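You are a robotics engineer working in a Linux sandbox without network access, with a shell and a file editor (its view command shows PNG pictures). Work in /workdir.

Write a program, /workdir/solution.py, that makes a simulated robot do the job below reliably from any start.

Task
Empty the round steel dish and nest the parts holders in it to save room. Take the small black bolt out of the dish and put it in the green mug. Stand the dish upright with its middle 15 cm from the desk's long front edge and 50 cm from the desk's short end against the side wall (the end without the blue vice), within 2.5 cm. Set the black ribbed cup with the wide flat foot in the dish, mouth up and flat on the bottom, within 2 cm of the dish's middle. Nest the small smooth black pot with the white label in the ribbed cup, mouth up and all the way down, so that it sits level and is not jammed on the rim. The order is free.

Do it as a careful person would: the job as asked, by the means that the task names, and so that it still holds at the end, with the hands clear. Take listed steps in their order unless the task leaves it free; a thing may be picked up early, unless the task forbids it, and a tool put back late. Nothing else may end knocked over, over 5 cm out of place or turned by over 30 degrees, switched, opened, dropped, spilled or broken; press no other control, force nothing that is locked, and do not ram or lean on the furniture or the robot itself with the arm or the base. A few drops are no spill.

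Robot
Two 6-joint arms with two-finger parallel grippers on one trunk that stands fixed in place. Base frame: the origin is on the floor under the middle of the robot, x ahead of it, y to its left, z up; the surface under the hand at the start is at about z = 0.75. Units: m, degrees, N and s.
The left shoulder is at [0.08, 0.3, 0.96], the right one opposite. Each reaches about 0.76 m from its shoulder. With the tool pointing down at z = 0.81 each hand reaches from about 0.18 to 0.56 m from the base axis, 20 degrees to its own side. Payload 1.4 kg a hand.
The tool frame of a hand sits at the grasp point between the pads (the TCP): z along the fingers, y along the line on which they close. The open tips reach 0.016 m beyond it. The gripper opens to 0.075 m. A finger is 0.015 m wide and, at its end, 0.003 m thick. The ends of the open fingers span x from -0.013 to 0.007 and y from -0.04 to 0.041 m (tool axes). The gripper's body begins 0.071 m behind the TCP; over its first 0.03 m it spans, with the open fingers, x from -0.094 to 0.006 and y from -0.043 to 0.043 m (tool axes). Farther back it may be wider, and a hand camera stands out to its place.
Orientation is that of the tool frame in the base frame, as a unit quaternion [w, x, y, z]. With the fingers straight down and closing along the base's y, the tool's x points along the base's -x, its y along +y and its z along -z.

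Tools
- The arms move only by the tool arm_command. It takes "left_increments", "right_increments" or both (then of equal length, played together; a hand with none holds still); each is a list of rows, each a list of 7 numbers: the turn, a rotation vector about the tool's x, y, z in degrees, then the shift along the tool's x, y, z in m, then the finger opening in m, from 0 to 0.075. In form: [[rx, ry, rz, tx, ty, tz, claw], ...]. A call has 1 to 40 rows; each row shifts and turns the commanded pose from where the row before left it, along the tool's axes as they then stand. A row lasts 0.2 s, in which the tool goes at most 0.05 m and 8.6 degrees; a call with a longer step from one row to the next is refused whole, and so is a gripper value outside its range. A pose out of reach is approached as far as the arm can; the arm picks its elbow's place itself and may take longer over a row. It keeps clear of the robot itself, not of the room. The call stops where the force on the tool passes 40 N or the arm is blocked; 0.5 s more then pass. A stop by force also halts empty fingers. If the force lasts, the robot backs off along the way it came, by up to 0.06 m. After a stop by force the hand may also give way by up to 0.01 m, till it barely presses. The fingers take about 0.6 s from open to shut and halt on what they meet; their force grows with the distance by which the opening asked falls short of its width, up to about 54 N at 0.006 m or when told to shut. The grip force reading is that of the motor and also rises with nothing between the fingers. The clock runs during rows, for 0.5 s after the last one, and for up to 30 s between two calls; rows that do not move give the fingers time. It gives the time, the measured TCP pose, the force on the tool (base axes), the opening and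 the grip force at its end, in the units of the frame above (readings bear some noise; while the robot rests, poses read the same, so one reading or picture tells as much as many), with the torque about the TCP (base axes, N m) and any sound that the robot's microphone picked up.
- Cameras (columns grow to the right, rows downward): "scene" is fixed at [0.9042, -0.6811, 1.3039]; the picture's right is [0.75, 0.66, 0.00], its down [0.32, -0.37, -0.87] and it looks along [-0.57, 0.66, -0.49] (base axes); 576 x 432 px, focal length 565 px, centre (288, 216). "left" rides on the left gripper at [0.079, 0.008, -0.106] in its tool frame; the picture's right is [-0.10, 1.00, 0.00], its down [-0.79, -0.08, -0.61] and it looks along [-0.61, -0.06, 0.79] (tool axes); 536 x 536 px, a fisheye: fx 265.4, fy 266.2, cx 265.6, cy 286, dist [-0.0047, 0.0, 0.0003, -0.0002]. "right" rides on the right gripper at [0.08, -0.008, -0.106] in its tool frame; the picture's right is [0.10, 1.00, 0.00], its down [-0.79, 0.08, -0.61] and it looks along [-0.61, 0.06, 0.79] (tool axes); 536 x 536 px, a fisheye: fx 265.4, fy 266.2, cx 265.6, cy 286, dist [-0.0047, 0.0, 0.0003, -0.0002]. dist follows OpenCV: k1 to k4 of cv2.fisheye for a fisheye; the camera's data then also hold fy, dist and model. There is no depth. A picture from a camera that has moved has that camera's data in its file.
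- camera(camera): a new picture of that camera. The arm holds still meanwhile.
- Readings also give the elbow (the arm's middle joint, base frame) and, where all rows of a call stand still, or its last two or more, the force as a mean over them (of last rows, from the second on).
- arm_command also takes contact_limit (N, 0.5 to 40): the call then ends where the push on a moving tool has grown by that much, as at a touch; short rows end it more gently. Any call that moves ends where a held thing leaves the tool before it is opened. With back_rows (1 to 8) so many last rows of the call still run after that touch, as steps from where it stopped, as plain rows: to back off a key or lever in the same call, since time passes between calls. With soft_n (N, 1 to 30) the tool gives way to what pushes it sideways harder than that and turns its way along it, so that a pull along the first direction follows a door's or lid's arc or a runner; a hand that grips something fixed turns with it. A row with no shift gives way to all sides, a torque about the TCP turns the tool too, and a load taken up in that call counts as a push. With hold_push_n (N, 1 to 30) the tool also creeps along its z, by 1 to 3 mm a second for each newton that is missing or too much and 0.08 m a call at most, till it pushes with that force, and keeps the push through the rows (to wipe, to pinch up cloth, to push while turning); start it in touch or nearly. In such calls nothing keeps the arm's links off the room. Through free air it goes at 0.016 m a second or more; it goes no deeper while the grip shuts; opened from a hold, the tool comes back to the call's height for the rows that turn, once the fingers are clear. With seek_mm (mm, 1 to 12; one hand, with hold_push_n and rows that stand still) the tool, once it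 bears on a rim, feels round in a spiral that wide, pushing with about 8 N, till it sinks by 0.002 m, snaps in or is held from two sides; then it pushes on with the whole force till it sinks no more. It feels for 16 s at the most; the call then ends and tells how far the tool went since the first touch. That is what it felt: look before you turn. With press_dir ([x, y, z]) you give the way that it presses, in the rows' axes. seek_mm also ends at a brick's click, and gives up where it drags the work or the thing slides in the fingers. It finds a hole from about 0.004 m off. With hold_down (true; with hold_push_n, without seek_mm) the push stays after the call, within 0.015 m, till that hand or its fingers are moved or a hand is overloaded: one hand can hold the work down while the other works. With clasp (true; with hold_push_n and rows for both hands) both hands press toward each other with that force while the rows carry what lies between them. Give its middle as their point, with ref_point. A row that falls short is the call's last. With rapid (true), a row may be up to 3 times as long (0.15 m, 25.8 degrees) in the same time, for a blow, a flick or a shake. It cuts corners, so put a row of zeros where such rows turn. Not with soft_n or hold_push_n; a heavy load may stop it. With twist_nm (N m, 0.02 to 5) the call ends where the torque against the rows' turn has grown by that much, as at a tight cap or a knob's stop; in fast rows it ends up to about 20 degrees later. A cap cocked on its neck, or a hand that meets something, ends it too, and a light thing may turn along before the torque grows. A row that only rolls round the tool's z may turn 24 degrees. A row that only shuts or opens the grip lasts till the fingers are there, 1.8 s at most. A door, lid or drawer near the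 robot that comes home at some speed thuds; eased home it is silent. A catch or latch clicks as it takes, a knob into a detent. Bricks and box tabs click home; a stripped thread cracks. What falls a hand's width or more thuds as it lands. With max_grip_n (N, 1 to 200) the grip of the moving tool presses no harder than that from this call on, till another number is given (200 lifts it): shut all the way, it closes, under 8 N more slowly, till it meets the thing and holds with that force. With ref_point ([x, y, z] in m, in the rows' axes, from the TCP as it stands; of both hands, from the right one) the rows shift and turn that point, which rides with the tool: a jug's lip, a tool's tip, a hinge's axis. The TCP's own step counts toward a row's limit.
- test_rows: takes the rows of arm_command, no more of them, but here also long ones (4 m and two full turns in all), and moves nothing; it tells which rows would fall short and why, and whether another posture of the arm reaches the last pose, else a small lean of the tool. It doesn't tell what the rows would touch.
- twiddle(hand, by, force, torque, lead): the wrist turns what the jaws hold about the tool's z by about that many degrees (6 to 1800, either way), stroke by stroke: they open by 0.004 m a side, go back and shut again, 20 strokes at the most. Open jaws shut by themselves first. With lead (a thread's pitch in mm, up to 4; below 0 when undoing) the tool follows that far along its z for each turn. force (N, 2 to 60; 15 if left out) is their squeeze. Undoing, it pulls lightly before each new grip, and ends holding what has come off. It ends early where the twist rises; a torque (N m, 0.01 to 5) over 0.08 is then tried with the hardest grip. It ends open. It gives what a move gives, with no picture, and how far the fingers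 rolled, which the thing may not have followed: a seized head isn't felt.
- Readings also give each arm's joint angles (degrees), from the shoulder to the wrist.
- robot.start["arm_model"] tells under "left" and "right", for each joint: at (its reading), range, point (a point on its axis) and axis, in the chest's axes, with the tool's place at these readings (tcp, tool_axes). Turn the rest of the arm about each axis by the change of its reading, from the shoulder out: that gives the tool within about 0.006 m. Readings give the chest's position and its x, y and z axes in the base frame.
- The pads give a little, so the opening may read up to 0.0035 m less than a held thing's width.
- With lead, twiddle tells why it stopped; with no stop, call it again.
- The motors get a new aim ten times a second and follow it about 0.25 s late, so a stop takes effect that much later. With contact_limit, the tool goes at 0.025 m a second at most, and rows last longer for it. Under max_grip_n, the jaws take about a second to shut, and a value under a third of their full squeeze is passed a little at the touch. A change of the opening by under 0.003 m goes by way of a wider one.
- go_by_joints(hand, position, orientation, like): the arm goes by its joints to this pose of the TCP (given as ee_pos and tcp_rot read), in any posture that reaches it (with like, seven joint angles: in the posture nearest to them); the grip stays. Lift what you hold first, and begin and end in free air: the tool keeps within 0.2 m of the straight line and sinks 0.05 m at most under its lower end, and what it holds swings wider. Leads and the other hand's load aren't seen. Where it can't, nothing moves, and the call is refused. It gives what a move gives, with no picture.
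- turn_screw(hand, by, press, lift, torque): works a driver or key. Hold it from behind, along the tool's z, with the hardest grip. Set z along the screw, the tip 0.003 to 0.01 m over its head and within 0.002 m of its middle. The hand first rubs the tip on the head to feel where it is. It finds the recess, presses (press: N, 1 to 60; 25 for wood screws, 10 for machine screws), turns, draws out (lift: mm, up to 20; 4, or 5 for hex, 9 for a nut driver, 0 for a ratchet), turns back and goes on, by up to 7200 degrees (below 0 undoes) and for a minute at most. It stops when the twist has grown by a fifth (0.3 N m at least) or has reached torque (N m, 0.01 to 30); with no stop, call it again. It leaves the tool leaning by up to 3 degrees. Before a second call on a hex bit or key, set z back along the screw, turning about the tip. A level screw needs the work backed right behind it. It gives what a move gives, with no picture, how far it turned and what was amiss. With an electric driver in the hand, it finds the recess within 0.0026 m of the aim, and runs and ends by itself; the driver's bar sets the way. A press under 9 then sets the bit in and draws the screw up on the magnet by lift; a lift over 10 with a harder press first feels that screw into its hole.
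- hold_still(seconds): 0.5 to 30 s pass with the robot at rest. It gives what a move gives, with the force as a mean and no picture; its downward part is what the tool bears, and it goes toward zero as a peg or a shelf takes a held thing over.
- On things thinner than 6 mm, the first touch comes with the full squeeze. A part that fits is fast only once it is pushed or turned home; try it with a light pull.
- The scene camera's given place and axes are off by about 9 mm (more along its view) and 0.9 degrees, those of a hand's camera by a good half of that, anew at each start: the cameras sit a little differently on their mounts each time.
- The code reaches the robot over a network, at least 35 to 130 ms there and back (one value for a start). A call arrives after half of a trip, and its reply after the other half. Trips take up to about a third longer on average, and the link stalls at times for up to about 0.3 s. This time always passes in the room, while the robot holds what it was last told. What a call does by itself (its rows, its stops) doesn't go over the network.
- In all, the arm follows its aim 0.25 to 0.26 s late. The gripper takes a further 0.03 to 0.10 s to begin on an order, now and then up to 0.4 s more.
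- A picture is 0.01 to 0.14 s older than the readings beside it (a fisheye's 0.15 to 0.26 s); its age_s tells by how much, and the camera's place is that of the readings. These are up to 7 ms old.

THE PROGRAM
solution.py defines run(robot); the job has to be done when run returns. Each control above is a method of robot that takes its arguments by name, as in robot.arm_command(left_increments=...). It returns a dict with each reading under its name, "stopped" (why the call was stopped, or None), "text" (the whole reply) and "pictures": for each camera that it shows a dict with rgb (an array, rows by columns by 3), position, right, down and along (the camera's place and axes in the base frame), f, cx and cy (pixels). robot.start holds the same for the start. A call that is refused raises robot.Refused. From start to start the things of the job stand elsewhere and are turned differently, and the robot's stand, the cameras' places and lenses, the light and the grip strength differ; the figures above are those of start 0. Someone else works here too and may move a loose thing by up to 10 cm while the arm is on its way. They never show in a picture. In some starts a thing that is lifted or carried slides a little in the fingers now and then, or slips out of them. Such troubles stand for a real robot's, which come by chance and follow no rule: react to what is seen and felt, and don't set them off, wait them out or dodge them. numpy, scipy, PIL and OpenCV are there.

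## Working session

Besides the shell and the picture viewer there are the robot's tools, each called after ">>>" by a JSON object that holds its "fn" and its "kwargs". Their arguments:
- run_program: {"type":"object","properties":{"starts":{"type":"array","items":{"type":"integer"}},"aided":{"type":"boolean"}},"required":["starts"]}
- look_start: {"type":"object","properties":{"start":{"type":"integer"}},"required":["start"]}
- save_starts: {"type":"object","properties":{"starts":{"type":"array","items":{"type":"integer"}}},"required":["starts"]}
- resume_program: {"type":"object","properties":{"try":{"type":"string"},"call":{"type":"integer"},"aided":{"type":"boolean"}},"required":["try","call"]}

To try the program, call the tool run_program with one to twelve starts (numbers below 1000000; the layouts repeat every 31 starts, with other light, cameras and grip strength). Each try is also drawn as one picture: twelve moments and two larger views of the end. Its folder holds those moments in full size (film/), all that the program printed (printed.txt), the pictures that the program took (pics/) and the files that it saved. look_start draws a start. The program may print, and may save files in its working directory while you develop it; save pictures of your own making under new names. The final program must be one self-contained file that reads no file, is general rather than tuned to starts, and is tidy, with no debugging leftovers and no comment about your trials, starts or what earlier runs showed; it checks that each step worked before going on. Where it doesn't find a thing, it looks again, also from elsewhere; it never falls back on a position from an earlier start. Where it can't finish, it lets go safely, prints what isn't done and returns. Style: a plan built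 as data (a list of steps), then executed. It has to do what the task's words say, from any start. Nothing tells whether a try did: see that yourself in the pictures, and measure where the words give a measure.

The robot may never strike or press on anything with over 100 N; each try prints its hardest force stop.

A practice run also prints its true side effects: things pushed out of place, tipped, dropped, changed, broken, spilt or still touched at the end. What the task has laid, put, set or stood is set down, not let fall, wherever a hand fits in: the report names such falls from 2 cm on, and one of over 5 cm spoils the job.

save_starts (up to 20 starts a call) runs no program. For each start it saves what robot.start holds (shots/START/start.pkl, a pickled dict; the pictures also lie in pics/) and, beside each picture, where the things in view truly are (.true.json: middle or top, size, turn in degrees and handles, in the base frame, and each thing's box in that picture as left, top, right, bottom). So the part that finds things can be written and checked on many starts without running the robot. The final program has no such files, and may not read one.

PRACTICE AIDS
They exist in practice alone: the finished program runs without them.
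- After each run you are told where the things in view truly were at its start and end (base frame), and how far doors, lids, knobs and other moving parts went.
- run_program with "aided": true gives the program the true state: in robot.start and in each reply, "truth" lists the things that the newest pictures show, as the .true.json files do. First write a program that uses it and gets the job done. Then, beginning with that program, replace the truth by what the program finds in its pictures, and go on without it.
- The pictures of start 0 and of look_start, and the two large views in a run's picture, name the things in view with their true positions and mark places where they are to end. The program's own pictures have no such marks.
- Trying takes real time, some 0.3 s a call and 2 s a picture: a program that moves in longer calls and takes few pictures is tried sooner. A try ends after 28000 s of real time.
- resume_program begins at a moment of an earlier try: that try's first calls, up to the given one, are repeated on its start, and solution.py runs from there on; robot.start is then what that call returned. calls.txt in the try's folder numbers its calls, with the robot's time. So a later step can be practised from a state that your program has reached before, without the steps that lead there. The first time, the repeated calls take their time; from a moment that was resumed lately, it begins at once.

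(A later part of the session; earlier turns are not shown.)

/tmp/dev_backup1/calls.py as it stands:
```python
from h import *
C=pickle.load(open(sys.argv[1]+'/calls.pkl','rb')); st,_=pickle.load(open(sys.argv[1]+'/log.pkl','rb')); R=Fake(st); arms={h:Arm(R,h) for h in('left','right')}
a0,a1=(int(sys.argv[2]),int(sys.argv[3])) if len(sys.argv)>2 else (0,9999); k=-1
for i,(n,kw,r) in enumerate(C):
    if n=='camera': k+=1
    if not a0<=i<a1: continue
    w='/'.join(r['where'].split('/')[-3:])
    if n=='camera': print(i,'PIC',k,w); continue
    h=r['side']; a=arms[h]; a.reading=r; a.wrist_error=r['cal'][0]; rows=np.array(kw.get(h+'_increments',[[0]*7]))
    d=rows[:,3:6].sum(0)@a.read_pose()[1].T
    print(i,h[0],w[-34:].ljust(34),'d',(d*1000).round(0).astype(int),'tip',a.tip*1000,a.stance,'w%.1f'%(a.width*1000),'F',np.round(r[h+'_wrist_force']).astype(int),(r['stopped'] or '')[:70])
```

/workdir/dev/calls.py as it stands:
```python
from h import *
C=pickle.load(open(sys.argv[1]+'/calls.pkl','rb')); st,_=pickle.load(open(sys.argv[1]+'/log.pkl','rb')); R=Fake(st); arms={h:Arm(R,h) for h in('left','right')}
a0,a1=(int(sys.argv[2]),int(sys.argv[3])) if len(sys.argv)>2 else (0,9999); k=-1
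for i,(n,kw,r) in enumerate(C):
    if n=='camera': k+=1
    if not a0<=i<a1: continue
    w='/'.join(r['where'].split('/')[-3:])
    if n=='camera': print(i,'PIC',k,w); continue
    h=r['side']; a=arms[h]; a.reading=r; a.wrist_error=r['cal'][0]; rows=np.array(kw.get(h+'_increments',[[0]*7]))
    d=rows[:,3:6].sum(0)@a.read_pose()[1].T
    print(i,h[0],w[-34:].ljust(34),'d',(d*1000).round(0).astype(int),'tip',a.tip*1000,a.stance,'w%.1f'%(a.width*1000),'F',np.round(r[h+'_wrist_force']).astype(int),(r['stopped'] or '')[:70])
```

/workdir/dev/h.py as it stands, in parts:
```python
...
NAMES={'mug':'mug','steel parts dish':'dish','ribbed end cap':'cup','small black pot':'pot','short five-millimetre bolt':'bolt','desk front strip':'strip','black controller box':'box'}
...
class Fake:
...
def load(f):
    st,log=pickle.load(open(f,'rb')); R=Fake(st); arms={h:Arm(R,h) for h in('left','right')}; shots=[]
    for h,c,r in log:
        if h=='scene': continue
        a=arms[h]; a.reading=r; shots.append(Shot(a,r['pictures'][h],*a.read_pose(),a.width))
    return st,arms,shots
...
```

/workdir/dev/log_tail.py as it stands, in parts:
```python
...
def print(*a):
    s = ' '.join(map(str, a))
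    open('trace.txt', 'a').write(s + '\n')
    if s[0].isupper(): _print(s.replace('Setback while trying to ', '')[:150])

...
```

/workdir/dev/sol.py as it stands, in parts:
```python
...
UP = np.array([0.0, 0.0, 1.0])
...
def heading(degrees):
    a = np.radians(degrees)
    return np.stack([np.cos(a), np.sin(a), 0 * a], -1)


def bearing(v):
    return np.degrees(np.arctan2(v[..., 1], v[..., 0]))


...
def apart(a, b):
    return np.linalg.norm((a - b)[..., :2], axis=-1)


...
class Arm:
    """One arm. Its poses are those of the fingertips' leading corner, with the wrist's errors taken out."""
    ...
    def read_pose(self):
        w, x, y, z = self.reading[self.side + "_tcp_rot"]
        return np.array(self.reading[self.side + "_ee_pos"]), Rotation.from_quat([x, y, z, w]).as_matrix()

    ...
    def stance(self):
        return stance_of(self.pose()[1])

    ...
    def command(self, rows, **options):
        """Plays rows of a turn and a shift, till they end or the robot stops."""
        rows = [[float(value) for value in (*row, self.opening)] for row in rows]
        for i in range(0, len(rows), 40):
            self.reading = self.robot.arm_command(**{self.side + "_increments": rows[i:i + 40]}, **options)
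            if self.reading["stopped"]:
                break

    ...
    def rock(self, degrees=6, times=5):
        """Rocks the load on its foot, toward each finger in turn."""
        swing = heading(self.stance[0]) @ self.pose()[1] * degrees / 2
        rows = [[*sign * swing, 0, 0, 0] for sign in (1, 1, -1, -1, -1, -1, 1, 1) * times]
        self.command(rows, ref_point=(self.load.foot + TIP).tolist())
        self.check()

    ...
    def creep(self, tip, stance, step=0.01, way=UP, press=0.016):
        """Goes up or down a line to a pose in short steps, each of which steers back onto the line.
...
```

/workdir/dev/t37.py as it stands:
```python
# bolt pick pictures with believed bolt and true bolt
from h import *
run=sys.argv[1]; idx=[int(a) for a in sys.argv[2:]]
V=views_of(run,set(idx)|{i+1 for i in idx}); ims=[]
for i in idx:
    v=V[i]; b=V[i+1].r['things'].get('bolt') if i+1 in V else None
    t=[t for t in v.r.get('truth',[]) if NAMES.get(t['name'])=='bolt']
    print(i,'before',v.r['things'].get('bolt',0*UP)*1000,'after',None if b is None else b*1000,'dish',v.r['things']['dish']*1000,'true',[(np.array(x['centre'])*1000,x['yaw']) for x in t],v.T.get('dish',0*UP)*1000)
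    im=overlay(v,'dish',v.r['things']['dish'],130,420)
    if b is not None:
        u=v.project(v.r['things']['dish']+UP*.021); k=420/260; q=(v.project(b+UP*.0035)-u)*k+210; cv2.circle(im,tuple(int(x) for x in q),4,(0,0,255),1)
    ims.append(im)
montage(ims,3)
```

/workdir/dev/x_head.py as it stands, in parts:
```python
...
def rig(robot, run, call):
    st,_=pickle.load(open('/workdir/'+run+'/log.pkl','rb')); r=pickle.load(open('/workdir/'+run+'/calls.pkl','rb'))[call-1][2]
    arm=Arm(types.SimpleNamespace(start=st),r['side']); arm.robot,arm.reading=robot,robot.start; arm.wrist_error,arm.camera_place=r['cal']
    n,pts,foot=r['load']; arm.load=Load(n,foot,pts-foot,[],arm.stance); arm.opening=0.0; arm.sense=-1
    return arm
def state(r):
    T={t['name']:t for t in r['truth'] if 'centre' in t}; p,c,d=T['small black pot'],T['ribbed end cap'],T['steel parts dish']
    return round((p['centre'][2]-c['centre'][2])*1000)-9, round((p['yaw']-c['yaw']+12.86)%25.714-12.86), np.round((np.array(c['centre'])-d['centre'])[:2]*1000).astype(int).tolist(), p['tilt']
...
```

```bash
cd /workdir && cat > dev/calls2.py <<'E'
# calls between two pictures, with true places
from h import *
run=sys.argv[1]; C=pickle.load(open(run+'/calls.pkl','rb')); st,_=pickle.load(open(run+'/log.pkl','rb')); R=Fake(st); arms={h:Arm(R,h) for h in('left','right')}
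a0,a1=int(sys.argv[2]),int(sys.argv[3]); want=sys.argv[4].split(','); k=-1
for i,(n,kw,r) in enumerate(C):
    if n=='camera': k+=1
    if not a0<=k<a1 or n=='hold_still': continue
    w='/'.join(r['where'].split('/')[-2:])
    T=' '.join('%s %s t%d'%(NAMES[t['name']],(np.array(t['centre'])*1000).round().astype(int).tolist(),t['tilt'])+(' y%d'%t['yaw'] if NAMES[t['name']]=='bolt' else '') for t in r.get('truth',[]) if NAMES.get(t['name']) in want)
    if n=='camera': print(i,'PIC',k,w,T); continue
    h=r['side']; a=arms[h]; a.reading=r; a.wrist_error=r['cal'][0]
    print(i,h[0],w[-16:].ljust(16),(a.tip*1000).round(1),a.stance.round(),'w%.1f'%(a.width*1000),'Fz%d'%r[h+'_wrist_force'][2],T,(r['stopped'] or '')[:70])
E
python3 dev/calls2.py runs/032_start4 12 13 bolt | head -22; python3 dev/calls2.py runs/032_start4 21 22 bolt | head -20;  python3 dev/calls2.py runs/032_start4 30 31 bolt | head -20; python3 dev/t37.py runs/032_start4 11 12 20 21 29 30
```

```text
60 PIC 12 sight/look bolt [261, -390, 767] t3 y-135
61 r touch_down/creep [ 261.7 -388.1  790.4] [50. -0.  0.] w26.0 Fz2 bolt [261, -390, 767] t3 y-135 
62 r touch_down/creep [ 261.2 -388.2  781.6] [50. -0.  0.] w26.0 Fz2 bolt [261, -390, 767] t3 y-135 
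63 r touch_down/creep [ 262.4 -388.3  777.2] [50. -0. -0.] w26.0 Fz1 bolt [261, -390, 767] t3 y-135 
64 r touch_down/creep [ 260.8 -388.6  773.1] [50. -0.  0.] w26.0 Fz3 bolt [261, -390, 767] t3 y-135 
65 r touch_down/creep [ 262.8 -388.8  767.5] [50. -0.  0.] w26.0 Fz1 bolt [261, -390, 767] t3 y-135 
66 r touch_down/creep [ 260.4 -388.3  762.3] [50. -0.  0.] w26.0 Fz2 bolt [261, -390, 767] t3 y-135 
67 r touch_down/creep [ 260.7 -387.9  760.8] [50. -0.  0.] w26.1 Fz6 bolt [261, -390, 767] t3 y-135 
68 r touch_down/creep [ 256.  -386.7  762. ] [50. -1.  1.] w25.8 Fz0 bolt [261, -390, 767] t3 y-135 
69 r take/grip        [ 256.3 -386.8  762.1] [50. -1.  1.] w12.2 Fz0 bolt [260, -388, 767] t3 y-130 
70 r touch_down/creep [ 259.4 -387.9  761.3] [50. -1.  0.] w12.3 Fz5 bolt [260, -388, 767] t3 y-130 
71 r touch_down/creep [ 259.7 -387.9  761. ] [50. -1.  0.] w12.1 Fz11 bolt [260, -388, 767] t3 y-130 
72 r touch_down/creep [ 256.8 -387.9  765.1] [50. -1.  1.] w11.9 Fz-2 bolt [260, -388, 767] t3 y-130 
73 r take/grip        [ 261.3 -389.6  769.1] [50. -1.  1.] w0.0 Fz0 bolt [260, -388, 767] t3 y-131 
74 r release/grip     [ 262.7 -390.3  769. ] [51. -1.  0.] w26.1 Fz0 bolt [260, -388, 767] t3 y-131 
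75 r release/creep    [ 258.1 -388.5  775.1] [50. -2.  1.] w26.1 Fz-1 bolt [260, -388, 767] t3 y-131 
76 r release/creep    [ 263.8 -389.7  784.2] [50. -2.  1.] w26.1 Fz-2 bolt [260, -388, 767] t3 y-131 
77 r release/creep    [ 263.6 -390.1  795.8] [50. -2.  0.] w26.1 Fz-2 bolt [260, -388, 767] t3 y-131 
78 r release/creep    [ 261.1 -389.5  798.7] [50. -2.  1.] w26.1 Fz-2 bolt [260, -388, 767] t3 y-131 
79 r release/creep    [ 264.  -390.7  819.7] [51. -2.  1.] w26.1 Fz-2 bolt [260, -388, 767] t3 y-131 
80 r release/creep    [ 261.  -389.9  829.2] [50. -2.  1.] w26.1 Fz-3 bolt [260, -388, 767] t3 y-131 
81 r lift/creep       [ 261.4 -389.8  839.6] [50. -2.  1.] w26.1 Fz-3 bolt [260, -388, 767] t3 y-131 
123 PIC 21 sight/look bolt [260, -388, 767] t3 y-131
124 r touch_down/creep [ 263.5 -383.2  792. ] [50. 15.  0.] w25.5 Fz2 bolt [260, -388, 767] t3 y-131 
125 r touch_down/creep [ 263.  -383.3  781.3] [50. 15.  0.] w25.5 Fz2 bolt [260, -388, 767] t3 y-131 
126 r touch_down/creep [ 262.6 -384.1  776.8] [50. 15.  0.] w25.5 Fz2 bolt [260, -388, 767] t3 y-131 
127 r touch_down/creep [ 262.6 -385.4  773.1] [50. 15. -0.] w25.5 Fz2 bolt [260, -388, 767] t3 y-131 
128 r touch_down/creep [ 263.2 -385.   767.1] [50. 15.  0.] w25.5 Fz2 bolt [260, -388, 767] t3 y-131 
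129 r touch_down/creep [ 262.2 -384.5  762.7] [51. 15.  0.] w25.5 Fz3 bolt [260, -388, 767] t3 y-131 
130 r touch_down/creep [ 262.3 -384.6  762.3] [50. 14.  0.] w25.5 Fz13 bolt [260, -388, 767] t3 y-131 
131 r touch_down/creep [ 258.8 -382.3  771. ] [50. 14.  2.] w25.5 Fz-3 bolt [260, -388, 767] t3 y-131 
132 r take/grip        [ 259.7 -382.1  771.7] [50. 14.  2.] w11.9 Fz-1 bolt [260, -388, 767] t3 y-131 
133 r touch_down/creep [ 266.8 -386.5  769.7] [50. 14. -1.] w11.9 Fz-2 bolt [260, -388, 767] t3 y-131 
134 r touch_down/creep [ 264.8 -384.9  767.6] [50. 15. -0.] w11.9 Fz2 bolt [260, -388, 767] t3 y-131 
135 r touch_down/creep [ 261.5 -384.1  762.6] [50. 15.  0.] w11.8 Fz4 bolt [260, -388, 767] t3 y-131 
136 r touch_down/creep [ 261.8 -383.9  762.4] [50. 15.  0.] w11.8 Fz10 bolt [260, -388, 767] t3 y-131 
137 r touch_down/creep [ 254.1 -380.1  766.1] [50. 14.  2.] w11.9 Fz-4 bolt [254, -385, 767] t3 y-132 
138 r take/grip        [ 265.2 -386.3  771.6] [50. 15. -0.] w0.3 Fz0 bolt [258, -388, 767] t60 y-138 stopped in row 2 (right hand): the held thing left the tool; the comma
139 r release/grip     [ 265.3 -386.   771.6] [50. 15. -0.] w26.2 Fz0 bolt [258, -388, 767] t60 y-138 
140 r release/creep    [ 260.6 -384.4  778.9] [50. 14.  0.] w26.2 Fz-2 bolt [258, -388, 767] t60 y-138 
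141 r release/creep    [ 266.8 -386.6  789.2] [51. 14.  0.] w26.2 Fz-1 bolt [258, -388, 767] t60 y-138 
142 r release/creep    [ 265.2 -384.8  798.5] [51. 14. -0.] w26.2 Fz-2 bolt [258, -388, 767] t60 y-138 
190 PIC 30 sight/look bolt [258, -388, 767] t60 y-138
191 r touch_down/creep [ 259.3 -385.3  791.3] [40. -0.  5.] w25.5 Fz2 bolt [258, -388, 767] t60 y-138 
192 r touch_down/creep [ 259.2 -385.3  781.6] [40. -0.  5.] w25.5 Fz2 bolt [258, -388, 767] t60 y-138 
193 r touch_down/creep [ 259.2 -385.4  777.5] [40. -0.  5.] w25.5 Fz2 bolt [258, -388, 767] t60 y-138 
194 r touch_down/creep [ 258.9 -385.1  772. ] [40. -0.  5.] w25.5 Fz1 bolt [258, -388, 767] t60 y-138 
195 r touch_down/creep [ 259.6 -385.6  767.7] [40. -0.  5.] w25.5 Fz2 bolt [258, -388, 767] t60 y-138 
196 r touch_down/creep [ 260.1 -384.8  763.4] [40.  0.  5.] w25.5 Fz5 bolt [258, -388, 767] t60 y-138 
197 r touch_down/creep [ 260.  -385.7  763. ] [40. -0.  5.] w25.4 Fz9 bolt [258, -388, 767] t60 y-138 
198 r touch_down/creep [ 254.2 -383.9  765.5] [40. -1.  6.] w25.8 Fz-1 bolt [258, -388, 767] t60 y-138 
199 r take/grip        [ 254.4 -384.   765.5] [40. -1.  6.] w11.6 Fz-1 bolt [258, -388, 767] t60 y-138 
200 r touch_down/creep [ 262.3 -386.6  763.1] [40. -0.  5.] w11.6 Fz0 bolt [260, -388, 767] t60 y-145 
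201 r touch_down/creep [ 262.5 -386.6  762.6] [40.  0.  4.] w11.5 Fz4 bolt [260, -388, 767] t60 y-146 
202 r touch_down/creep [ 262.7 -386.4  762.4] [40. -0.  4.] w11.7 Fz11 bolt [260, -388, 767] t60 y-146 
203 r touch_down/creep [ 257.9 -385.5  764.4] [41. -1.  5.] w11.7 Fz0 bolt [260, -388, 767] t60 y-146 
204 r take/grip        [ 257.5 -385.4  764.6] [41. -1.  5.] w3.5 Fz0 bolt [260, -387, 768] t64 y-139 
205 r lift/creep       [ 260. -386.  775.] [40. -0.  4.] w3.5 Fz-3 bolt [263, -387, 779] t63 y-139 
206 r lift/creep       [ 256.  -385.2  783.7] [40. -0.  5.] w3.5 Fz-2 bolt [259, -387, 787] t64 y-139 
207 r approach/travel  [  51.9 -518.3  873.9] [-160.   19.    0.] w3.5 Fz-1 bolt [34, -528, 876] t62 y21 
208 r travel/settle    [  47.9 -520.8  872.9] [-160.   20.   -0.] w3.5 Fz-1 bolt [31, -530, 875] t61 y21 
11 before [ 261.8 -382.5  764. ] after [ 262.6 -384.9  764. ] dish [ 269.  -376.1  751. ] true [(array([ 261., -390.,  767.]), -135.0)] [ 269. -382.  750.]
12 before [ 262.6 -384.9  764. ] after [ 263.2 -387.3  764. ] dish [ 269.  -376.1  751. ] true [(array([ 261., -390.,  767.]), -135.0)] [ 269. -382.  750.]
20 before [ 263.2 -387.3  764. ] after [ 266.6 -380.1  764. ] dish [ 269.  -376.1  751. ] true [(array([ 260., -388.,  767.]), -131.0)] [ 269. -382.  750.]
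21 before [ 266.6 -380.1  764. ] after [ 267.2 -384.   764. ] dish [ 269.  -376.1  751. ] true [(array([ 260., -388.,  767.]), -131.0)] [ 269. -382.  750.]
29 before [ 267.2 -384.   764. ] after [ 261.8 -382.5  764. ] dish [ 269.  -376.1  751. ] true [(array([ 258., -388.,  767.]), -138.0)] [ 269. -382.  750.]
30 before [ 261.8 -382.5  764. ] after [ 261.8 -383.3  764. ] dish [ 269.  -376.1  751. ] true [(array([ 258., -388.,  767.]), -138.0)] [ 269. -382.  750.]
```

View /workdir/dev/m1.png

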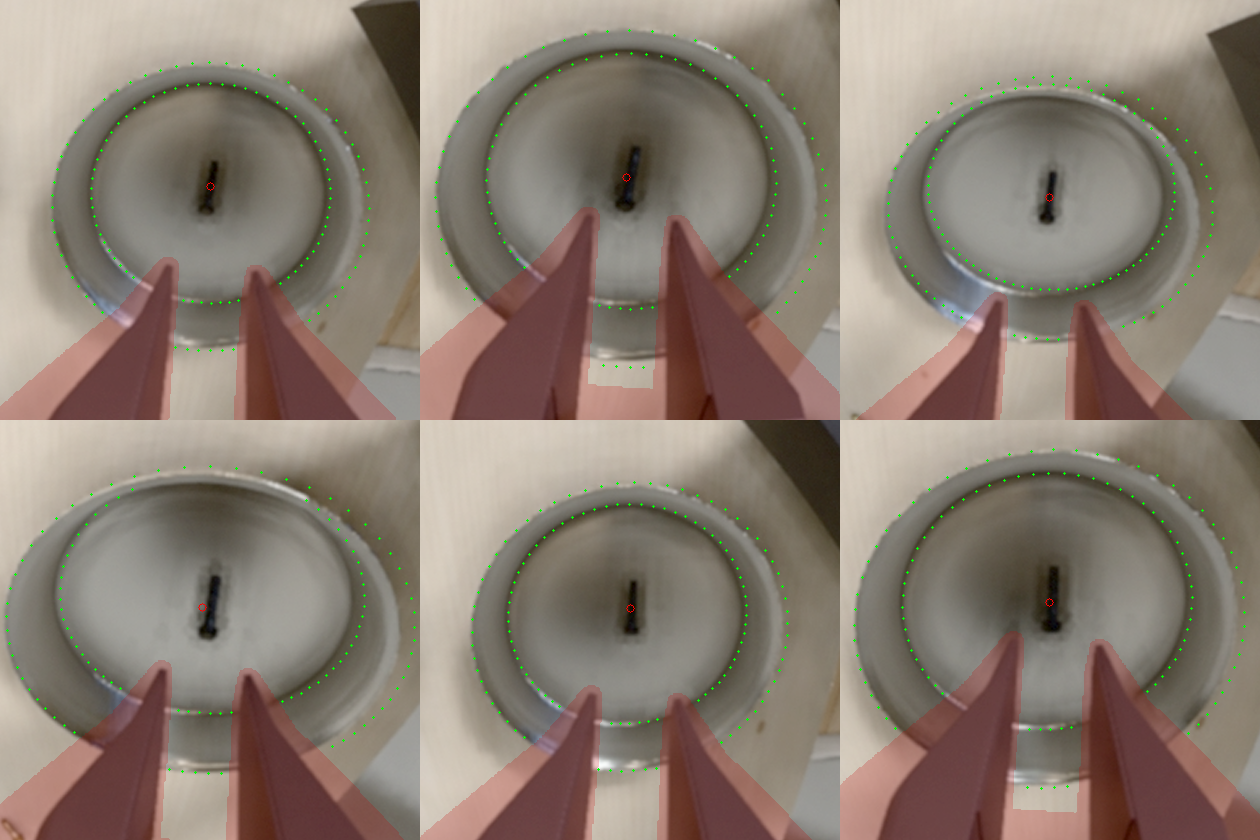

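```bash
cd /workdir && cat > dev/t43.py <<'E'
# ease-off after touches: rise and drift
from h import *
import os
from collections import defaultdict
D=defaultdict(list)
for run in [r for r in sorted(glob.glob('runs/0*_start*')) if os.path.exists(r+'/calls.pkl') and int(r[5:8])>=int(sys.argv[1])]:
    C=[c for c in pickle.load(open(run+'/calls.pkl','rb')) if c[0]=='arm_command']; st,_=pickle.load(open(run+'/log.pkl','rb')); R=Fake(st); arms={h:Arm(R,h) for h in('left','right')}
    def tip(r): a=arms[r['side']]; a.reading=r; a.wrist_error=r['cal'][0]; return a.tip*1000
    for i,(n,k,r) in enumerate(C[:-1]):
        nx=C[i+1][2]
        if 'touch_down' in r['where'] and nx['where'].endswith('grip'):
            h=r['side']; pre=C[i-1][2]; what=(r['load'][0] if r['load'] else 'bolt%d'%(1+(nx[h+'_width']<.009)))
            a,b,c=tip(pre),tip(r),tip(nx); rows=np.array(k[h+'_increments']); d=rows[:,3:6].sum(0)@arms[h].read_pose()[1].T*1000
            D[what].append((run[5:].replace('start',''),apart(a/1000,arms[h].base)*1000,pre[h+'_wrist_force'][2],d[2],b[2]-a[2],c[2]-a[2],apart(a,b),apart(a,c),nx[h+'_width']*1000))
for what,rows in D.items():
    X=np.array([r[1:] for r in rows]); print(what,len(rows),'cols r Fz back rise rise2 drift drift2 w'); print(np.percentile(X,[10,50,90,100],axis=0))
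for r in sorted(D['bolt2'],key=lambda r:-r[5])[:16]: print(r[0],np.array(r[1:]))
E
python3 dev/t43.py 19; grep -l "hold of the bolt" runs/0[23]*/printed.txt runs/019*/printed.txt
```

```text
bolt1 53 cols r Fz back rise rise2 drift drift2 w
[[221.9   5.    8.1   0.4  -0.8   0.2   0.6  11.7]
 [496.6   6.7  10.3   0.7   0.2   0.7   1.2  12.1]
 [564.7   9.4  12.3   1.7   1.8   4.9   5.1  12.5]
 [572.9  18.   20.2   8.7   9.4   7.2   7.2  12.7]]
bolt2 53 cols r Fz back rise rise2 drift drift2 w
[[223.1   5.3   7.3   0.3   0.3   0.1   0.2   3.2]
 [497.3   6.9  10.6   0.8   1.    0.5   0.9   4. ]
 [566.7  10.2  12.2   1.8   3.2   2.8   3.9   7.6]
 [576.1  25.1  16.6   4.2   9.2   8.5   5.4   8. ]]
dish 50 cols r Fz back rise rise2 drift drift2 w
[[347.4   3.2   8.4   0.4   1.3   0.2   2.7  33.5]
 [463.6   5.2  10.2   0.7   3.4   0.6   7.1  33.8]
 [525.3   7.1  12.2   1.1   5.1   1.3   9.6  34.3]
 [572.4   8.8  13.9   1.7   8.4   3.3  11.2  34.9]]
cup 49 cols r Fz back rise rise2 drift drift2 w
[[347.9   4.8   6.9   0.3  -2.5   0.1   0.4  74.7]
 [495.7   6.7   9.9   0.6   0.4   0.5   0.6  74.9]
 [531.5   7.8  11.5   1.    1.3   0.9   1.9  75.2]
 [569.3  10.3  12.5   1.2   1.7   3.6   4.   75.4]]
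pot 2 cols r Fz back rise rise2 drift drift2 w
[[406.    6.6   7.3   0.5  -0.2   0.1   0.7  74.9]
 [420.1   6.8   8.6   0.5  -0.1   0.2   1.5  75.1]
 [434.1   7.1   9.8   0.5  -0.1   0.2   2.2  75.3]
 [437.6   7.2  10.1   0.5  -0.1   0.3   2.4  75.3]]
032_4 [218.3  10.8  15.    3.7   9.2   8.5   4.3   0.3]
032_4 [218.   11.2  15.6   4.2   8.1   2.9   2.4   0. ]
019_27 [567.8   4.4  11.4   0.6   4.2   0.5   2.3   0. ]
030_65 [564.4   3.5   9.3   0.5   4.    0.2   1.5   0. ]
021_48 [485.3   7.9   9.7   1.    3.8   0.4   4.    6.7]
032_35 [222.8   9.4  12.2   2.7   3.4   2.6   1.1   3.8]
020_41 [263.8  10.4  14.2   2.1   2.3   2.2   2.2   3.7]
032_4 [220.2  11.7  16.6   2.    2.2   4.9   5.4   3.5]
030_29 [480.1   6.6  10.9   1.1   1.9   0.6   2.    3.8]
032_10 [263.4  10.6  14.6   1.9   1.8   3.9   3.8   7.8]
019_25 [497.3   7.1  11.2   0.8   1.7   0.1   4.2   6.8]
030_27 [567.8   7.5  11.6   0.3   1.6   0.8   2.7   3.3]
031_35 [221.4   8.1  10.    1.1   1.6   4.5   4.8   3.5]
032_41 [260.    6.    6.1   0.5   1.5   0.2   0.3   6.7]
032_66 [221.3   6.8   7.4   1.3   1.5   2.1   1.6   3.4]
019_26 [450.5   8.6  10.7   0.8   1.3   0.2   1.3   3.5]
runs/022_start65/printed.txt
runs/030_start65/printed.txt
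runs/032_start4/printed.txt
runs/019_start27/printed.txt
```

```bash
cd /workdir && python3 dev/calls2.py runs/032_start66 36 38 pot,cup | cut -c1-150 | head -50
```

```text
251 PIC 36 sight/look cup [412, -257, 776] t0 pot [417, -255, 835] t1
252 r nest/creep       [ 410.3 -259.1  831.7] [10. 30. -0.] w54.7 Fz0 cup [412, -257, 776] t0 pot [410, -257, 830] t1 
253 r nest/creep       [ 415.1 -258.8  832.1] [10. 31. -0.] w54.7 Fz1 cup [412, -257, 776] t0 pot [415, -257, 830] t1 
254 r nest/creep       [ 411.7 -258.3  825. ] [10. 30. -0.] w54.7 Fz0 cup [412, -257, 776] t0 pot [412, -257, 823] t1 
255 r nest/creep       [ 412.5 -259.2  820.8] [10. 30. -0.] w54.7 Fz2 cup [412, -257, 776] t0 pot [413, -257, 819] t0 
256 r nest/creep       [ 412.4 -259.3  813.8] [10. 30. -0.] w54.7 Fz1 cup [412, -257, 776] t0 pot [413, -257, 812] t1 
257 r nest/creep       [ 412.3 -259.4  809.4] [10. 30. -0.] w54.7 Fz0 cup [412, -257, 776] t0 pot [413, -257, 808] t1 
258 r nest/creep       [ 412.6 -258.8  807.3] [10. 30. -0.] w54.7 Fz3 cup [412, -257, 776] t0 pot [413, -257, 805] t1 
259 r nest/creep       [ 412.3 -258.7  803.3] [10. 30. -0.] w54.7 Fz1 cup [412, -257, 776] t0 pot [413, -258, 801] t1 
260 r nest/creep       [ 415.8 -259.1  802.6] [10. 31. -0.] w54.7 Fz4 cup [415, -257, 776] t0 pot [416, -258, 801] t1 
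261 r nest/creep       [ 416.5 -259.4  802.2] [10. 31. -1.] w54.7 Fz5 cup [416, -257, 777] t3 pot [417, -258, 801] t1 
262 r nest/creep       [ 416.6 -259.4  802.1] [10. 31. -1.] w54.7 Fz8 cup [416, -257, 777] t3 pot [418, -258, 801] t1 
263 r nest/creep       [ 416.9 -258.6  802. ] [10. 31. -2.] w54.7 Fz0 cup [416, -257, 777] t2 pot [417, -258, 801] t1 
264 r nest/creep       [ 416.2 -259.4  802. ] [10. 31. -1.] w54.7 Fz2 cup [416, -257, 776] t0 pot [417, -258, 801] t1 
265 r nest/creep       [ 416.2 -259.7  801.9] [10. 31. -1.] w54.8 Fz5 cup [416, -257, 776] t0 pot [417, -258, 801] t1 
266 r nest/creep       [ 416.2 -259.5  802. ] [10. 31. -1.] w54.8 Fz6 cup [416, -257, 776] t0 pot [417, -258, 801] t1 
267 r nest/creep       [ 416.2 -259.   801.9] [11. 31. -2.] w54.8 Fz1 cup [416, -257, 776] t0 pot [417, -258, 800] t2 
268 r travel/creep     [ 398.7 -261.7  808.7] [11. 27. -2.] w54.8 Fz-3 cup [405, -261, 776] t0 pot [399, -262, 806] t3 
269 r travel/creep     [ 417.9 -259.   830.2] [11. 31. -2.] w54.8 Fz-3 cup [405, -261, 776] t0 pot [419, -259, 828] t2 
270 r travel/creep     [ 417.2 -258.8  837.4] [11. 31. -2.] w54.8 Fz-4 cup [405, -261, 776] t0 pot [418, -259, 835] t2 
271 r approach/travel  [ 412.6 -258.5  838.1] [11. 30. -1.] w54.8 Fz-2 cup [405, -261, 776] t0 pot [413, -257, 836] t0 
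273 PIC 37 sight/look cup [405, -261, 776] t0 pot [413, -257, 836] t0
274 r nest/creep       [ 408.1 -262.8  836.2] [10. 30. -0.] w54.8 Fz-1 cup [405, -261, 776] t0 pot [408, -261, 834] t0 
275 r nest/creep       [ 403.7 -263.1  830.1] [10. 30. -0.] w54.8 Fz0 cup [405, -261, 776] t0 pot [404, -262, 828] t0 
276 r nest/creep       [ 406.6 -262.4  828.7] [10. 31. -0.] w54.8 Fz1 cup [405, -261, 776] t0 pot [407, -261, 827] t1 
277 r nest/creep       [ 404.6 -262.6  822.5] [10. 30. -0.] w54.8 Fz0 cup [405, -261, 776] t0 pot [405, -261, 821] t1 
278 r nest/creep       [ 404.4 -262.2  816.2] [10. 30. -0.] w54.8 Fz1 cup [405, -261, 776] t0 pot [405, -261, 814] t1 
279 r nest/creep       [ 404.7 -263.1  812.5] [10. 30. -0.] w54.8 Fz1 cup [405, -261, 776] t0 pot [405, -261, 811] t1 
280 r nest/creep       [ 404. -264.  808.] [10. 30. -0.] w54.8 Fz3 cup [405, -261, 776] t0 pot [405, -263, 806] t0 
281 r nest/creep       [ 404.3 -264.   803.7] [10. 30. -0.] w54.8 Fz1 cup [405, -261, 776] t0 pot [405, -262, 802] t0 
282 r nest/creep       [ 407.2 -262.8  802.8] [10. 31. -0.] w54.8 Fz3 cup [407, -261, 776] t0 pot [408, -262, 801] t1 
283 r nest/creep       [ 407.5 -263.9  802.5] [10. 31. -0.] w54.8 Fz4 cup [408, -261, 776] t0 pot [408, -262, 801] t1 
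284 r nest/creep       [ 407.9 -263.5  802.3] [10. 31. -1.] w54.8 Fz6 cup [408, -261, 776] t1 pot [409, -262, 801] t1 
285 r nest/creep       [ 408.5 -263.3  802.4] [11. 31. -1.] w54.8 Fz2 cup [408, -262, 776] t0 pot [409, -263, 801] t1 
286 r nest/creep       [ 408.7 -263.6  802. ] [10. 31. -1.] w54.8 Fz5 cup [409, -262, 776] t0 pot [409, -263, 801] t1 
287 r nest/creep       [ 408.7 -264.   801.9] [10. 31. -1.] w54.8 Fz6 cup [409, -262, 776] t0 pot [410, -263, 801] t1 
288 r nest/creep       [ 409.  -263.5  801.7] [11. 31. -2.] w54.8 Fz3 cup [409, -262, 776] t1 pot [410, -263, 800] t2 
289 r travel/creep     [ 394.  -265.5  808.9] [11. 28. -2.] w54.8 Fz-3 cup [401, -265, 776] t0 pot [394, -265, 806] t2 
290 r travel/creep     [ 410.9 -264.4  831.3] [11. 31. -3.] w54.8 Fz-2 cup [401, -265, 776] t0 pot [411, -264, 829] t2 
291 r travel/creep     [ 408.8 -263.8  836.5] [11. 31. -2.] w54.8 Fz-1 cup [401, -265, 776] t0 pot [409, -264, 834] t2 
292 r approach/travel  [ 407.7 -261.6  839.8] [11. 30. -1.] w54.8 Fz-1 cup [401, -265, 776] t0 pot [408, -260, 838] t0 
```

```bash
cd /workdir && cat > dev/t44.py <<'E'
# nesting: per aim, offset at entry, outcome, and cup's drift
from h import *
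import os
for run in [r for r in sorted(glob.glob('runs/0*_start*')) if os.path.exists(r+'/calls.pkl') and int(r[5:8])>=int(sys.argv[1])]:
    C=pickle.load(open(run+'/calls.pkl','rb')); st,_=pickle.load(open(run+'/log.pkl','rb')); R=Fake(st); arms={h:Arm(R,h) for h in('left','right')}
    seg=[];out=[]
    for n,k,r in C+[(0,0,{'where':''})]:
        T={NAMES.get(t['name']):t for t in r.get('truth',[]) if 'centre' in t}
        if r['where'].endswith('nest/creep') and {'pot','cup'}<=set(T): seg.append((np.array(T['pot']['centre'])*1000,np.array(T['cup']['centre'])*1000,T['pot']['tilt'],r,T['pot']['yaw']-T['cup']['yaw']))
        elif seg:
            a=arms[seg[0][3]['side']]; a.reading=seg[-1][3]; a.wrist_error=seg[-1][3]['cal'][0]
            above=[s for s in seg if s[0][2]-s[1][2]>26]; e=above[-1] if above else seg[0]; out_=heading(bearing(a.tip-a.base))
            d=e[0]-e[1]; dz=seg[-1][0][2]-seg[-1][1][2]-9
            out.append('(%+.0f,%+.0f t%d y%d l%.0f r%.0f)%s%.0f d%.0f'%(d@out_,d@np.cross(UP,out_),e[2],(e[4]+12.86)%25.714-12.86,a.stance[1],apart(a.tip,a.base)*100,'>' if dz<10 else 'STUCK',dz,apart(seg[0][1],seg[-1][1]))); seg=[]
    if out: print(run[5:].replace('start',''),*out)
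E
python3 dev/t44.py 19
```

```text
020_35 (+1,-2 t1 y-11 l31 r35)STUCK16 d6 (-0,-1 t1 y-7 l31 r34)>2 d5
020_37 (-1,+0 t1 y-5 l15 r47)>2 d0
020_38 (-3,+1 t1 y0 l21 r50)>0 d2
020_39 (+1,+0 t1 y11 l15 r44)>5 d0
020_40 (-2,+1 t1 y11 l16 r46)>5 d1
020_41 (-3,-1 t0 y10 l16 r33)STUCK15 d1 (-2,-0 t1 y11 l15 r33)>5 d1
020_42 (-2,+0 t1 y-2 l16 r45)>0 d0
020_51 (+0,-1 t0 y2 l31 r55)>0 d4
021_43 (+1,-2 t0 y5 l21 r50)>3 d1
021_44 (+0,+0 t1 y-9 l20 r50)>5 d1
021_45 (+1,-2 t0 y4 l21 r50)>1 d2
021_46 (+4,-1 t3 y1 l37 r57)>1 d10
021_47 (+3,+0 t1 y-4 l20 r49)>2 d1
021_48 (-2,+0 t1 y4 l15 r43)>3 d1
021_49 (+2,-2 t0 y4 l31 r56)>0 d3
021_50 (+3,-1 t1 y-4 l21 r50)>1 d3
021_52 (-1,-0 t0 y4 l26 r52)>1 d2
021_53 (+2,-1 t1 y8 l15 r48)>4 d1
021_54 (+1,-0 t1 y9 l26 r52)>4 d5
021_55 (-1,+1 t1 y-5 l32 r55)>1 d3
030_27 (-1,-0 t1 y11 l26 r52)>5 d1 (-1,-0 t0 y9 l27 r53)>5 d4
030_29 (-2,+0 t1 y12 l15 r44)STUCK16 d0 (-2,+0 t1 y12 l15 r44)STUCK16 d0 (+1,-1 t1 y10 l15 r43)>5 d1
030_32 (-1,-0 t1 y-5 l21 r50)>3 d0
030_44 (+1,-1 t1 y-8 l21 r50)STUCK16 d2 (-0,+1 t1 y-6 l21 r49)>1 d3
030_58 (-3,-1 t1 y8 l26 r52)>5 d2
030_65 (+0,-1 t0 y-7 l26 r53)>4 d3
031_27 (+0,+0 t1 y12 l25 r53)>5 d1
031_29 (+1,+0 t1 y12 l15 r43)>5 d1
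031_32 (+0,+0 t1 y-12 l20 r50)>5 d0
031_60 (+0,-1 t1 y-6 l11 r43)>3 d1
031_65 (-2,+0 t1 y-7 l26 r53)>4 d2
032_10 (+0,-1 t1 y0 l15 r35)>0 d2
032_35 (+2,-1 t1 y-11 l31 r35)>5 d7
032_4 (-0,-1 t1 y-11 l30 r35)>5 d4
032_41 (-2,-1 t1 y-6 l15 r34)>3 d1
032_66 (+1,-0 t1 y-11 l31 r36)STUCK15 d4 (-0,-2 t0 y-9 l31 r35)STUCK15 d4 (+3,-0 t1 y-6 l31 r35)STUCK15 d6 (-0,-1 t0 y-4 l31 r34)>1 d4 (-1,-2 t0 y0 l15 r35)>0 d2
```

```bash
cd /workdir && cat dev/x_head.py; grep -n "" runs/032_start66/calls.txt | sed -n '258,268p' | cut -c1-140; for r in 030_start29 030_start44 020_start35 020_start41; do echo $r; python3 dev/calls.py runs/$r | grep "nest/creep" | awk '{print $1, $0}' | cut -c1-6,46-140 | sed -n '7,14p'; done
```

```text
import numpy as np
from scipy.spatial.transform import Rotation
def show(tag,r,h='left'):
    T={t['name']:t for t in r['truth'] if 'centre' in t}; p,c,d=T['small black pot'],T['ribbed end cap'],T['steel parts dish']
    print(tag,'z',round((p['centre'][2]-c['centre'][2])*1000)-9,'cupz',c['centre'][2],'yaws',p['yaw'],c['yaw'],'rel',round((p['yaw']-c['yaw']+12.86)%25.714-12.86),'tilt',p['tilt'],c['tilt'],'off',np.round((np.array(c['centre'])-d['centre'])[:2]*1000),'tcpz',round(r[h+'_ee_pos'][2]*1000,1),'F',np.round(r[h+'_wrist_force']),r['stopped'] or '')
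def axes(r,h='left'):
    w,x,y,z=r[h+'_tcp_rot']; return Rotation.from_quat([x,y,z,w]).as_matrix()
import pickle, types
def rig(robot, run, call):
    st,_=pickle.load(open('/workdir/'+run+'/log.pkl','rb')); r=pickle.load(open('/workdir/'+run+'/calls.pkl','rb'))[call-1][2]
    arm=Arm(types.SimpleNamespace(start=st),r['side']); arm.robot,arm.reading=robot,robot.start; arm.wrist_error,arm.camera_place=r['cal']
    n,pts,foot=r['load']; arm.load=Load(n,foot,pts-foot,[],arm.stance); arm.opening=0.0; arm.sense=-1
    return arm
def state(r):
    T={t['name']:t for t in r['truth'] if 'centre' in t}; p,c,d=T['small black pot'],T['ribbed end cap'],T['steel parts dish']
    return round((p['centre'][2]-c['centre'][2])*1000)-9, round((p['yaw']-c['yaw']+12.86)%25.714-12.86), np.round((np.array(c['centre'])-d['centre'])[:2]*1000).astype(int).tolist(), p['tilt']
def trials(robot,arm,variants):
    st=arm.stance*[1,1,0]; foot=arm.load_foot(); sign=1
    def play(steps):
        ax=arm.read_pose()[1]; rows=[]
        for w in steps:
            rows.append([*map(float,w@ax),0,0,0,0.0]); ax=turn(np.radians(w))@ax
        arm.command(rows,ref_point=[float(v) for v in arm.load.foot+TIP])
    for name,off,amp,n in variants:
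        if abs(state(arm.reading)[1])<11:
            arm.creep(foot+UP*0.009-axes_of(st)@arm.load.foot,st,step=0.006)
            if state(arm.reading)[0]<6: arm.reading=robot.hold_still(seconds=20)
            for _ in range(2):
                st=st+[(sign*12.86-state(arm.reading)[1]+12.86*(1-sign*0.3))%25.714-12.86*(1-sign*0.3),0,0]; tip=foot-axes_of(st)@arm.load.foot
                arm.go([(tip+UP*(arm.tip[2]-tip[2]),st)],sense=1)
            sign=-sign
            arm.creep(tip-UP*0.02,st,step=0.004,press=0.011)
        s0=state(arm.reading); z0=arm.tip[2]; out=[]; u=heading(st[0]+off)*amp/n
        for k in range(7):
            play(([u]*n+[-u]*2*n+[u]*n)*2); s=state(arm.reading); out.append('%d/%d(%.1f)'%(s[0],s[1],(arm.tip[2]-z0)*1000))
        print(name,amp,n,s0,' '.join(out),s[2:],'Fz',round(arm.reading[arm.side+'_wrist_force'][2]),'w%.1f'%(arm.width*1000))
def trials2(robot,arm,variants):
    st=arm.stance*[1,1,0]; foot=arm.load_foot(); shots=[]
    def snap(tag):
        v=View(arm.snap()); v.shot=v.shot._replace(arm=None); shots.append((tag,v,arm.load_foot(),state(arm.reading)))
    def play(steps):
        ax=arm.read_pose()[1]; rows=[]
        for w in steps:
            rows.append([*map(float,w@ax),0,0,0,0.0]); ax=turn(np.radians(w))@ax
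        arm.command(rows,ref_point=[float(v) for v in arm.load.foot+TIP])
    for name,off,amp,n,delta in variants:
        snap('down'); za=state(arm.reading)[0]
        arm.creep(foot+UP*0.008-axes_of(st)@arm.load.foot,st,step=0.006); t=0; snap('up')
        while state(arm.reading)[0]<8 and t<40: arm.reading=robot.hold_still(seconds=2); t+=2
        for _ in range(2):
            st=st+[(delta-state(arm.reading)[1]+12.86)%25.714-12.86,0,0]; tip=foot-axes_of(st)@arm.load.foot
            arm.go([(tip+UP*(arm.tip[2]-tip[2]),st)],sense=1)
        d=state(arm.reading)[1]
        arm.creep(tip-UP*0.02,st,step=0.004,press=0.011); snap('down')
        s0=state(arm.reading); z0=arm.tip[2]; out=[]; u=heading(st[0]+off)*amp/n
        for k in range(4 if amp else 0):
            play(([u]*n+[-u]*2*n+[u]*n)*2); s=state(arm.reading); out.append('%d/%d(%.1f)'%(s[0],s[1],(arm.tip[2]-z0)*1000))
        print('z',za,'hung',t,'|',name,amp,'set',d,'->%d/%d'%s0[:2],' '.join(out),state(arm.reading)[2:],'Fz',round(arm.reading[arm.side+'_wrist_force'][2]))
    pickle.dump([(t,dict(v.__dict__,shot=tuple(v.shot)),f,s) for t,v,f,s in shots],open('held.pkl','wb'))
258:258 308.1 s arm_command
259:259 308.9 s arm_command
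260:260 309.7 s arm_command
261:261 310.4 s arm_command
262:262 311.2 s arm_command
263:263 312.0 s arm_command
264:264 312.8 s arm_command
265:265 313.5 s arm_command
266:266 314.3 s arm_command
267:267 315.2 s arm_command
268:268 316.0 s arm_command
030_start29
198 19d [-1  1 -4] tip [469.9 156.2 806.4] [-19.8  15.1  -0.1] w54.2 F [-4  1  1] 
199 19d [ 0  0 -4] tip [470.  155.1 804.4] [-20.3  15.1  -0. ] w54.2 F [-1  0  4] 
200 20d [ 0  1 -4] tip [470.2 155.7 804.4] [-20.2  15.1  -0. ] w54.2 F [-4  1  4] 
201 20d [ 0  0 -4] tip [470.2 155.7 804.1] [-19.9  15.1   0. ] w54.2 F [-3  1  5] 
202 20d [ 0  0 -4] tip [470.3 155.8 803.5] [-20.   15.1   0. ] w54.2 F [-2  1  7] 
203 20d [ 0  0 10] tip [470.3 154.9 804.6] [-20.4  15.2  -0.1] w54.2 F [ 4 -2  4] 
204 20d [ 0  1 -4] tip [470.7 155.9 804.1] [-20.1  15.1  -0. ] w54.2 F [ 0 -1  5] 
205 20d [-1  0 -4] tip [470.6 155.6 803.7] [-19.9  15.1   0. ] w54.2 F [-1  0  6] 
030_start44
210 21d [-1  0 -4] tip [515.9 102.  804.7] [-20.2  20.1   0.1] w54.2 F [ 0 -1  0] 
211 21d [ 0  0 -4] tip [516.9 102.1 803.8] [-20.   20.4  -0.1] w54.2 F [ 5 -2  4] 
212 21d [-1  0 -4] tip [516.5 101.3 803.2] [-20.1  20.3   0. ] w54.2 F [-1  1  4] 
213 21d [-1  1 -4] tip [516.7 101.6 802.9] [-20.1  21.    0. ] w54.2 F [ 4 -1  6] 
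214 21d [-1  1 -4] tip [516.6 101.8 802.3] [-20.1  20.8  -0. ] w54.2 F [-6  3  5] 
215 21d [ 2 -1 11] tip [517.1 101.3 803.2] [-20.2  21.3  -0.3] w54.2 F [ 8 -3  4] 
216 21d [-1  1 -4] tip [516.8 101.3 802.7] [-20.1  21.2  -0.2] w54.2 F [-5  2  4] 
217 21d [-1  1 -4] tip [516.8 100.9 802.8] [-20.2  20.5  -0.1] w54.2 F [-9  5  5] 
020_start35
323 32d [ 1  1 -4] tip [ 398.5 -264.4  800.4] [10.  29.6 -0.4] w54.8 F [-5 -2  5] 
324 32d [ 1  0 -4] tip [ 403.5 -264.3  799.9] [10.  30.6 -0.4] w54.8 F [-1  1  4] 
325 32d [-4  0 -4] tip [ 403.9 -265.1  799.7] [ 9.9 30.8 -0.5] w54.8 F [3 1 6] 
326 32d [ 5 -1  6] tip [ 404.6 -264.1  799.8] [10.1 31.  -0.9] w54.8 F [ 0 -1  1] 
327 32d [-5  0 -4] tip [ 404.4 -264.7  799.4] [10.  31.1 -0.9] w54.8 F [-3  0  4] 
328 32d [-5  0 -4] tip [ 404.3 -265.1  799.3] [ 9.9 31.  -0.7] w54.8 F [-2  0  4] 
329 32d [-5  1 -4] tip [ 404.1 -265.   799.2] [10.2 31.  -0.6] w54.8 F [-3  1  6] 
330 33d [ 8 -1  8] tip [ 404.5 -264.6  799.1] [10.6 31.3 -1.5] w54.8 F [2 0 2] 
020_start41
199 19d [ 0  1 -4] tip [ 386.  -342.5  812. ] [-10.2  14.3  -0.1] w55.4 F [-1  1  0] 
200 20d [ 2  0 -4] tip [ 391.2 -343.1  809.8] [-10.   15.4  -0. ] w55.4 F [2 0 2] 
201 20d [-3  1 -4] tip [ 391.2 -343.6  809.1] [-10.1  15.6   0. ] w55.4 F [ 3 -1  5] 
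202 20d [-3  1 -4] tip [ 390.7 -342.9  808.4] [-10.   15.8  -0.1] w55.4 F [-2  0  8] 
203 20d [ 4 -2  9] tip [ 390.5 -342.6  809.3] [-10.1  16.1   0. ] w55.4 F [ 3 -1  1] 
204 20d [-2  0 -4] tip [ 390.5 -342.2  808.5] [-10.   16.   -0.1] w55.4 F [ 0 -1  3] 
205 20d [-2  0 -4] tip [ 389.9 -342.2  807.5] [-10.2  15.7   0. ] w55.4 F [-5  1  4] 
206 20d [-1  0 -4] tip [ 390.1 -342.9  807.2] [-10.3  15.7   0. ] w55.4 F [-5  0  6] 
```

```bash
cd /workdir && cat > /tmp/tail1.py <<'E'

CASES={312.0:('runs/032_start66',263)}
def run(robot):
    import glob
    for run_,call in (('runs/032_start66',264),('runs/030_start29',204),('runs/030_start44',216),('runs/020_start35',327),('runs/020_start41',204)):
        r=pickle.load(open('/workdir/'+run_+'/calls.pkl','rb'))[call-1][2]
        if np.linalg.norm(np.subtract(r['left_ee_pos']+r['right_ee_pos'] if isinstance(r['left_ee_pos'],list) else np.r_[r['left_ee_pos'],r['right_ee_pos']],np.r_[robot.start['left_ee_pos'],robot.start['right_ee_pos']]))<0.004: break
    arm=rig(robot,run_,call); st=arm.stance*[1,1,0]; tip=arm.tip-UP*0.016; print(run_,state(arm.reading))
    for deg,times in ((3,2),(3,2),(6,2),(6,2)):
        arm.rock(deg,times); a=state(arm.reading)
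        arm.creep(arm.tip*[1,1,0]+UP*(tip[2]-0.012),st,step=0.004,press=0.011); print(deg,a,state(arm.reading))
        if state(arm.reading)[0]<10: break
E
cat dev/sol.py dev/x_head.py /tmp/tail1.py > solution.py
```

```text
(no output)
```

>>> {"fn": "resume_program", "kwargs": {"try": "032_start66", "call": 264, "aided": true}}

```text
start 66: the program ran to its end; ended at 321 s after 7 calls; force stops 0; side effects: black pot is still touched; picture: runs/033_start66/film.png
truly, at the start (base frame, m): short five-millimetre bolt middle [0.261, -0.39, 0.767], turned -135.0 degrees; mug middle [0.038, -0.511, 0.797], turned 95.0 degrees; steel parts dish middle [0.269, -0.382, 0.771], turned -135.0 degrees; ribbed end cap middle [0.651, -0.089, 0.762], turned 102.0 degrees; small black pot middle [0.535, -0.028, 0.767], turned 178.0 degrees; vented controller lid middle [0.415, -0.517, 0.784], turned -106.0 degrees; black controller box middle [0.422, -0.52, 0.766], turned -114.0 degrees; medium eight-millimetre bolt middle [0.587, -0.273, 0.755], turned -125.0 degrees; long six-millimetre bolt middle [0.607, -0.448, 0.754], turned 65.0 degrees
truly, at the end (base frame, m): short five-millimetre bolt middle [0.034, -0.527, 0.76], turned 7.0 degrees; mug middle [0.038, -0.511, 0.797], turned 95.0 degrees; steel parts dish middle [0.41, -0.255, 0.771], turned -100.0 degrees; ribbed end cap middle [0.414, -0.258, 0.776], turned 92.0 degrees; small black pot middle [0.414, -0.258, 0.79], turned 159.0 degrees; medium eight-millimetre bolt middle [0.587, -0.273, 0.755], turned -125.0 degrees; controller power button middle [0.416, -0.472, 0.768], slid to -0.0 (shut 0.0, open 0.002); vented controller lid middle [0.415, -0.517, 0.784], turned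 -106.0 degrees; black controller box middle [0.422, -0.52, 0.766], turned -114.0 degrees; long six-millimetre bolt middle [0.607, -0.448, 0.754], turned 65.0 degrees; black controller box cord middle [0.668, -0.417, 0.764]; short six-millimetre bolt middle [0.63, -0.486, 0.754], turned 15.0 degrees; six-millimetre nut middle [0.668, -0.477, 0.752], turned -118.0 degrees; long eight-millimetre bolt middle [0.788, -0.062, 0.755], turned -145.0 degrees; controller plug middle [0.826, -0.402, 0.88], turned -135.0 degrees; short eight-millimetre bolt middle [0.824, -0.118, 0.755], turned -105.0 degrees
truly, parts that move: controller power button slides from 0 (shut) to 2 (open) mm: -0 at the start, -0 to -0 on the way, -0 at the end
runs/032_start66 (15, -11, [6, -2], 1)
3 (11, -10, [0, -3], 2) (5, -10, [4, -3], 2)
```

>>> {"fn": "resume_program", "kwargs": {"try": "030_start29", "call": 204, "aided": true}}

```text
start 29: the program ran to its end; ended at 233 s after 10 calls; force stops 0; side effects: black pot is still touched; picture: runs/034_start29/film.png
truly, at the start (base frame, m): short five-millimetre bolt middle [0.46, -0.041, 0.767], turned -90.0 degrees; mug middle [0.4, -0.264, 0.797], turned -74.0 degrees; steel parts dish middle [0.46, -0.03, 0.771], turned -90.0 degrees; desk front strip top [0.445, -0.5, 0.75], turned -90.0 degrees; ribbed end cap middle [0.391, 0.402, 0.762], turned -31.0 degrees; small black pot middle [0.414, 0.308, 0.767], turned -81.0 degrees; cross screwdriver middle [0.615, -0.45, 0.765], turned -82.0 degrees; yellow bolt middle [0.615, -0.59, 0.768], turned -78.0 degrees; yellow nut middle [0.615, -0.59, 0.764], turned -78.0 degrees; vented controller lid middle [0.659, -0.022, 0.784], turned -61.0 degrees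; black controller box middle [0.666, -0.019, 0.766], turned -69.0 degrees; medium spanner middle [0.73, -0.52, 0.754], turned -28.0 degrees; big silver bolt middle [0.65, -0.65, 0.771], turned -78.0 degrees; big silver nut middle [0.65, -0.65, 0.765], turned -78.0 degrees; medium eight-millimetre bolt middle [0.608, 0.273, 0.755], turned -80.0 degrees
truly, at the end (base frame, m): mug middle [0.4, -0.264, 0.797], turned -74.0 degrees; steel parts dish middle [0.476, 0.155, 0.771], turned -65.0 degrees; desk front strip top [0.445, -0.5, 0.75], turned -90.0 degrees; ribbed end cap middle [0.473, 0.159, 0.776], turned -61.0 degrees; small black pot middle [0.473, 0.159, 0.79], turned -101.0 degrees; medium eight-millimetre bolt middle [0.608, 0.273, 0.755], turned -80.0 degrees; vented controller lid middle [0.659, -0.022, 0.784], turned -61.0 degrees; black controller box middle [0.666, -0.019, 0.766], turned -69.0 degrees; long six-millimetre bolt middle [0.745, 0.163, 0.754], turned 110.0 degrees; black controller box cord middle [0.767, 0.228, 0.764]; cross screwdriver middle [0.615, -0.45, 0.765], turned -82.0 degrees; long eight-millimetre bolt middle [0.601, 0.563, 0.755], turned -100.0 degrees; controller plug middle [0.868, 0.35, 0.88], turned -90.0 degrees
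runs/030_start29 (16, 11, [-3, 1], 1)
3 (16, 11, [-2, 1], 0) (16, 11, [-2, 2], 1)
3 (10, 11, [-4, 5], 1) (5, 11, [-3, 4], 1)
```

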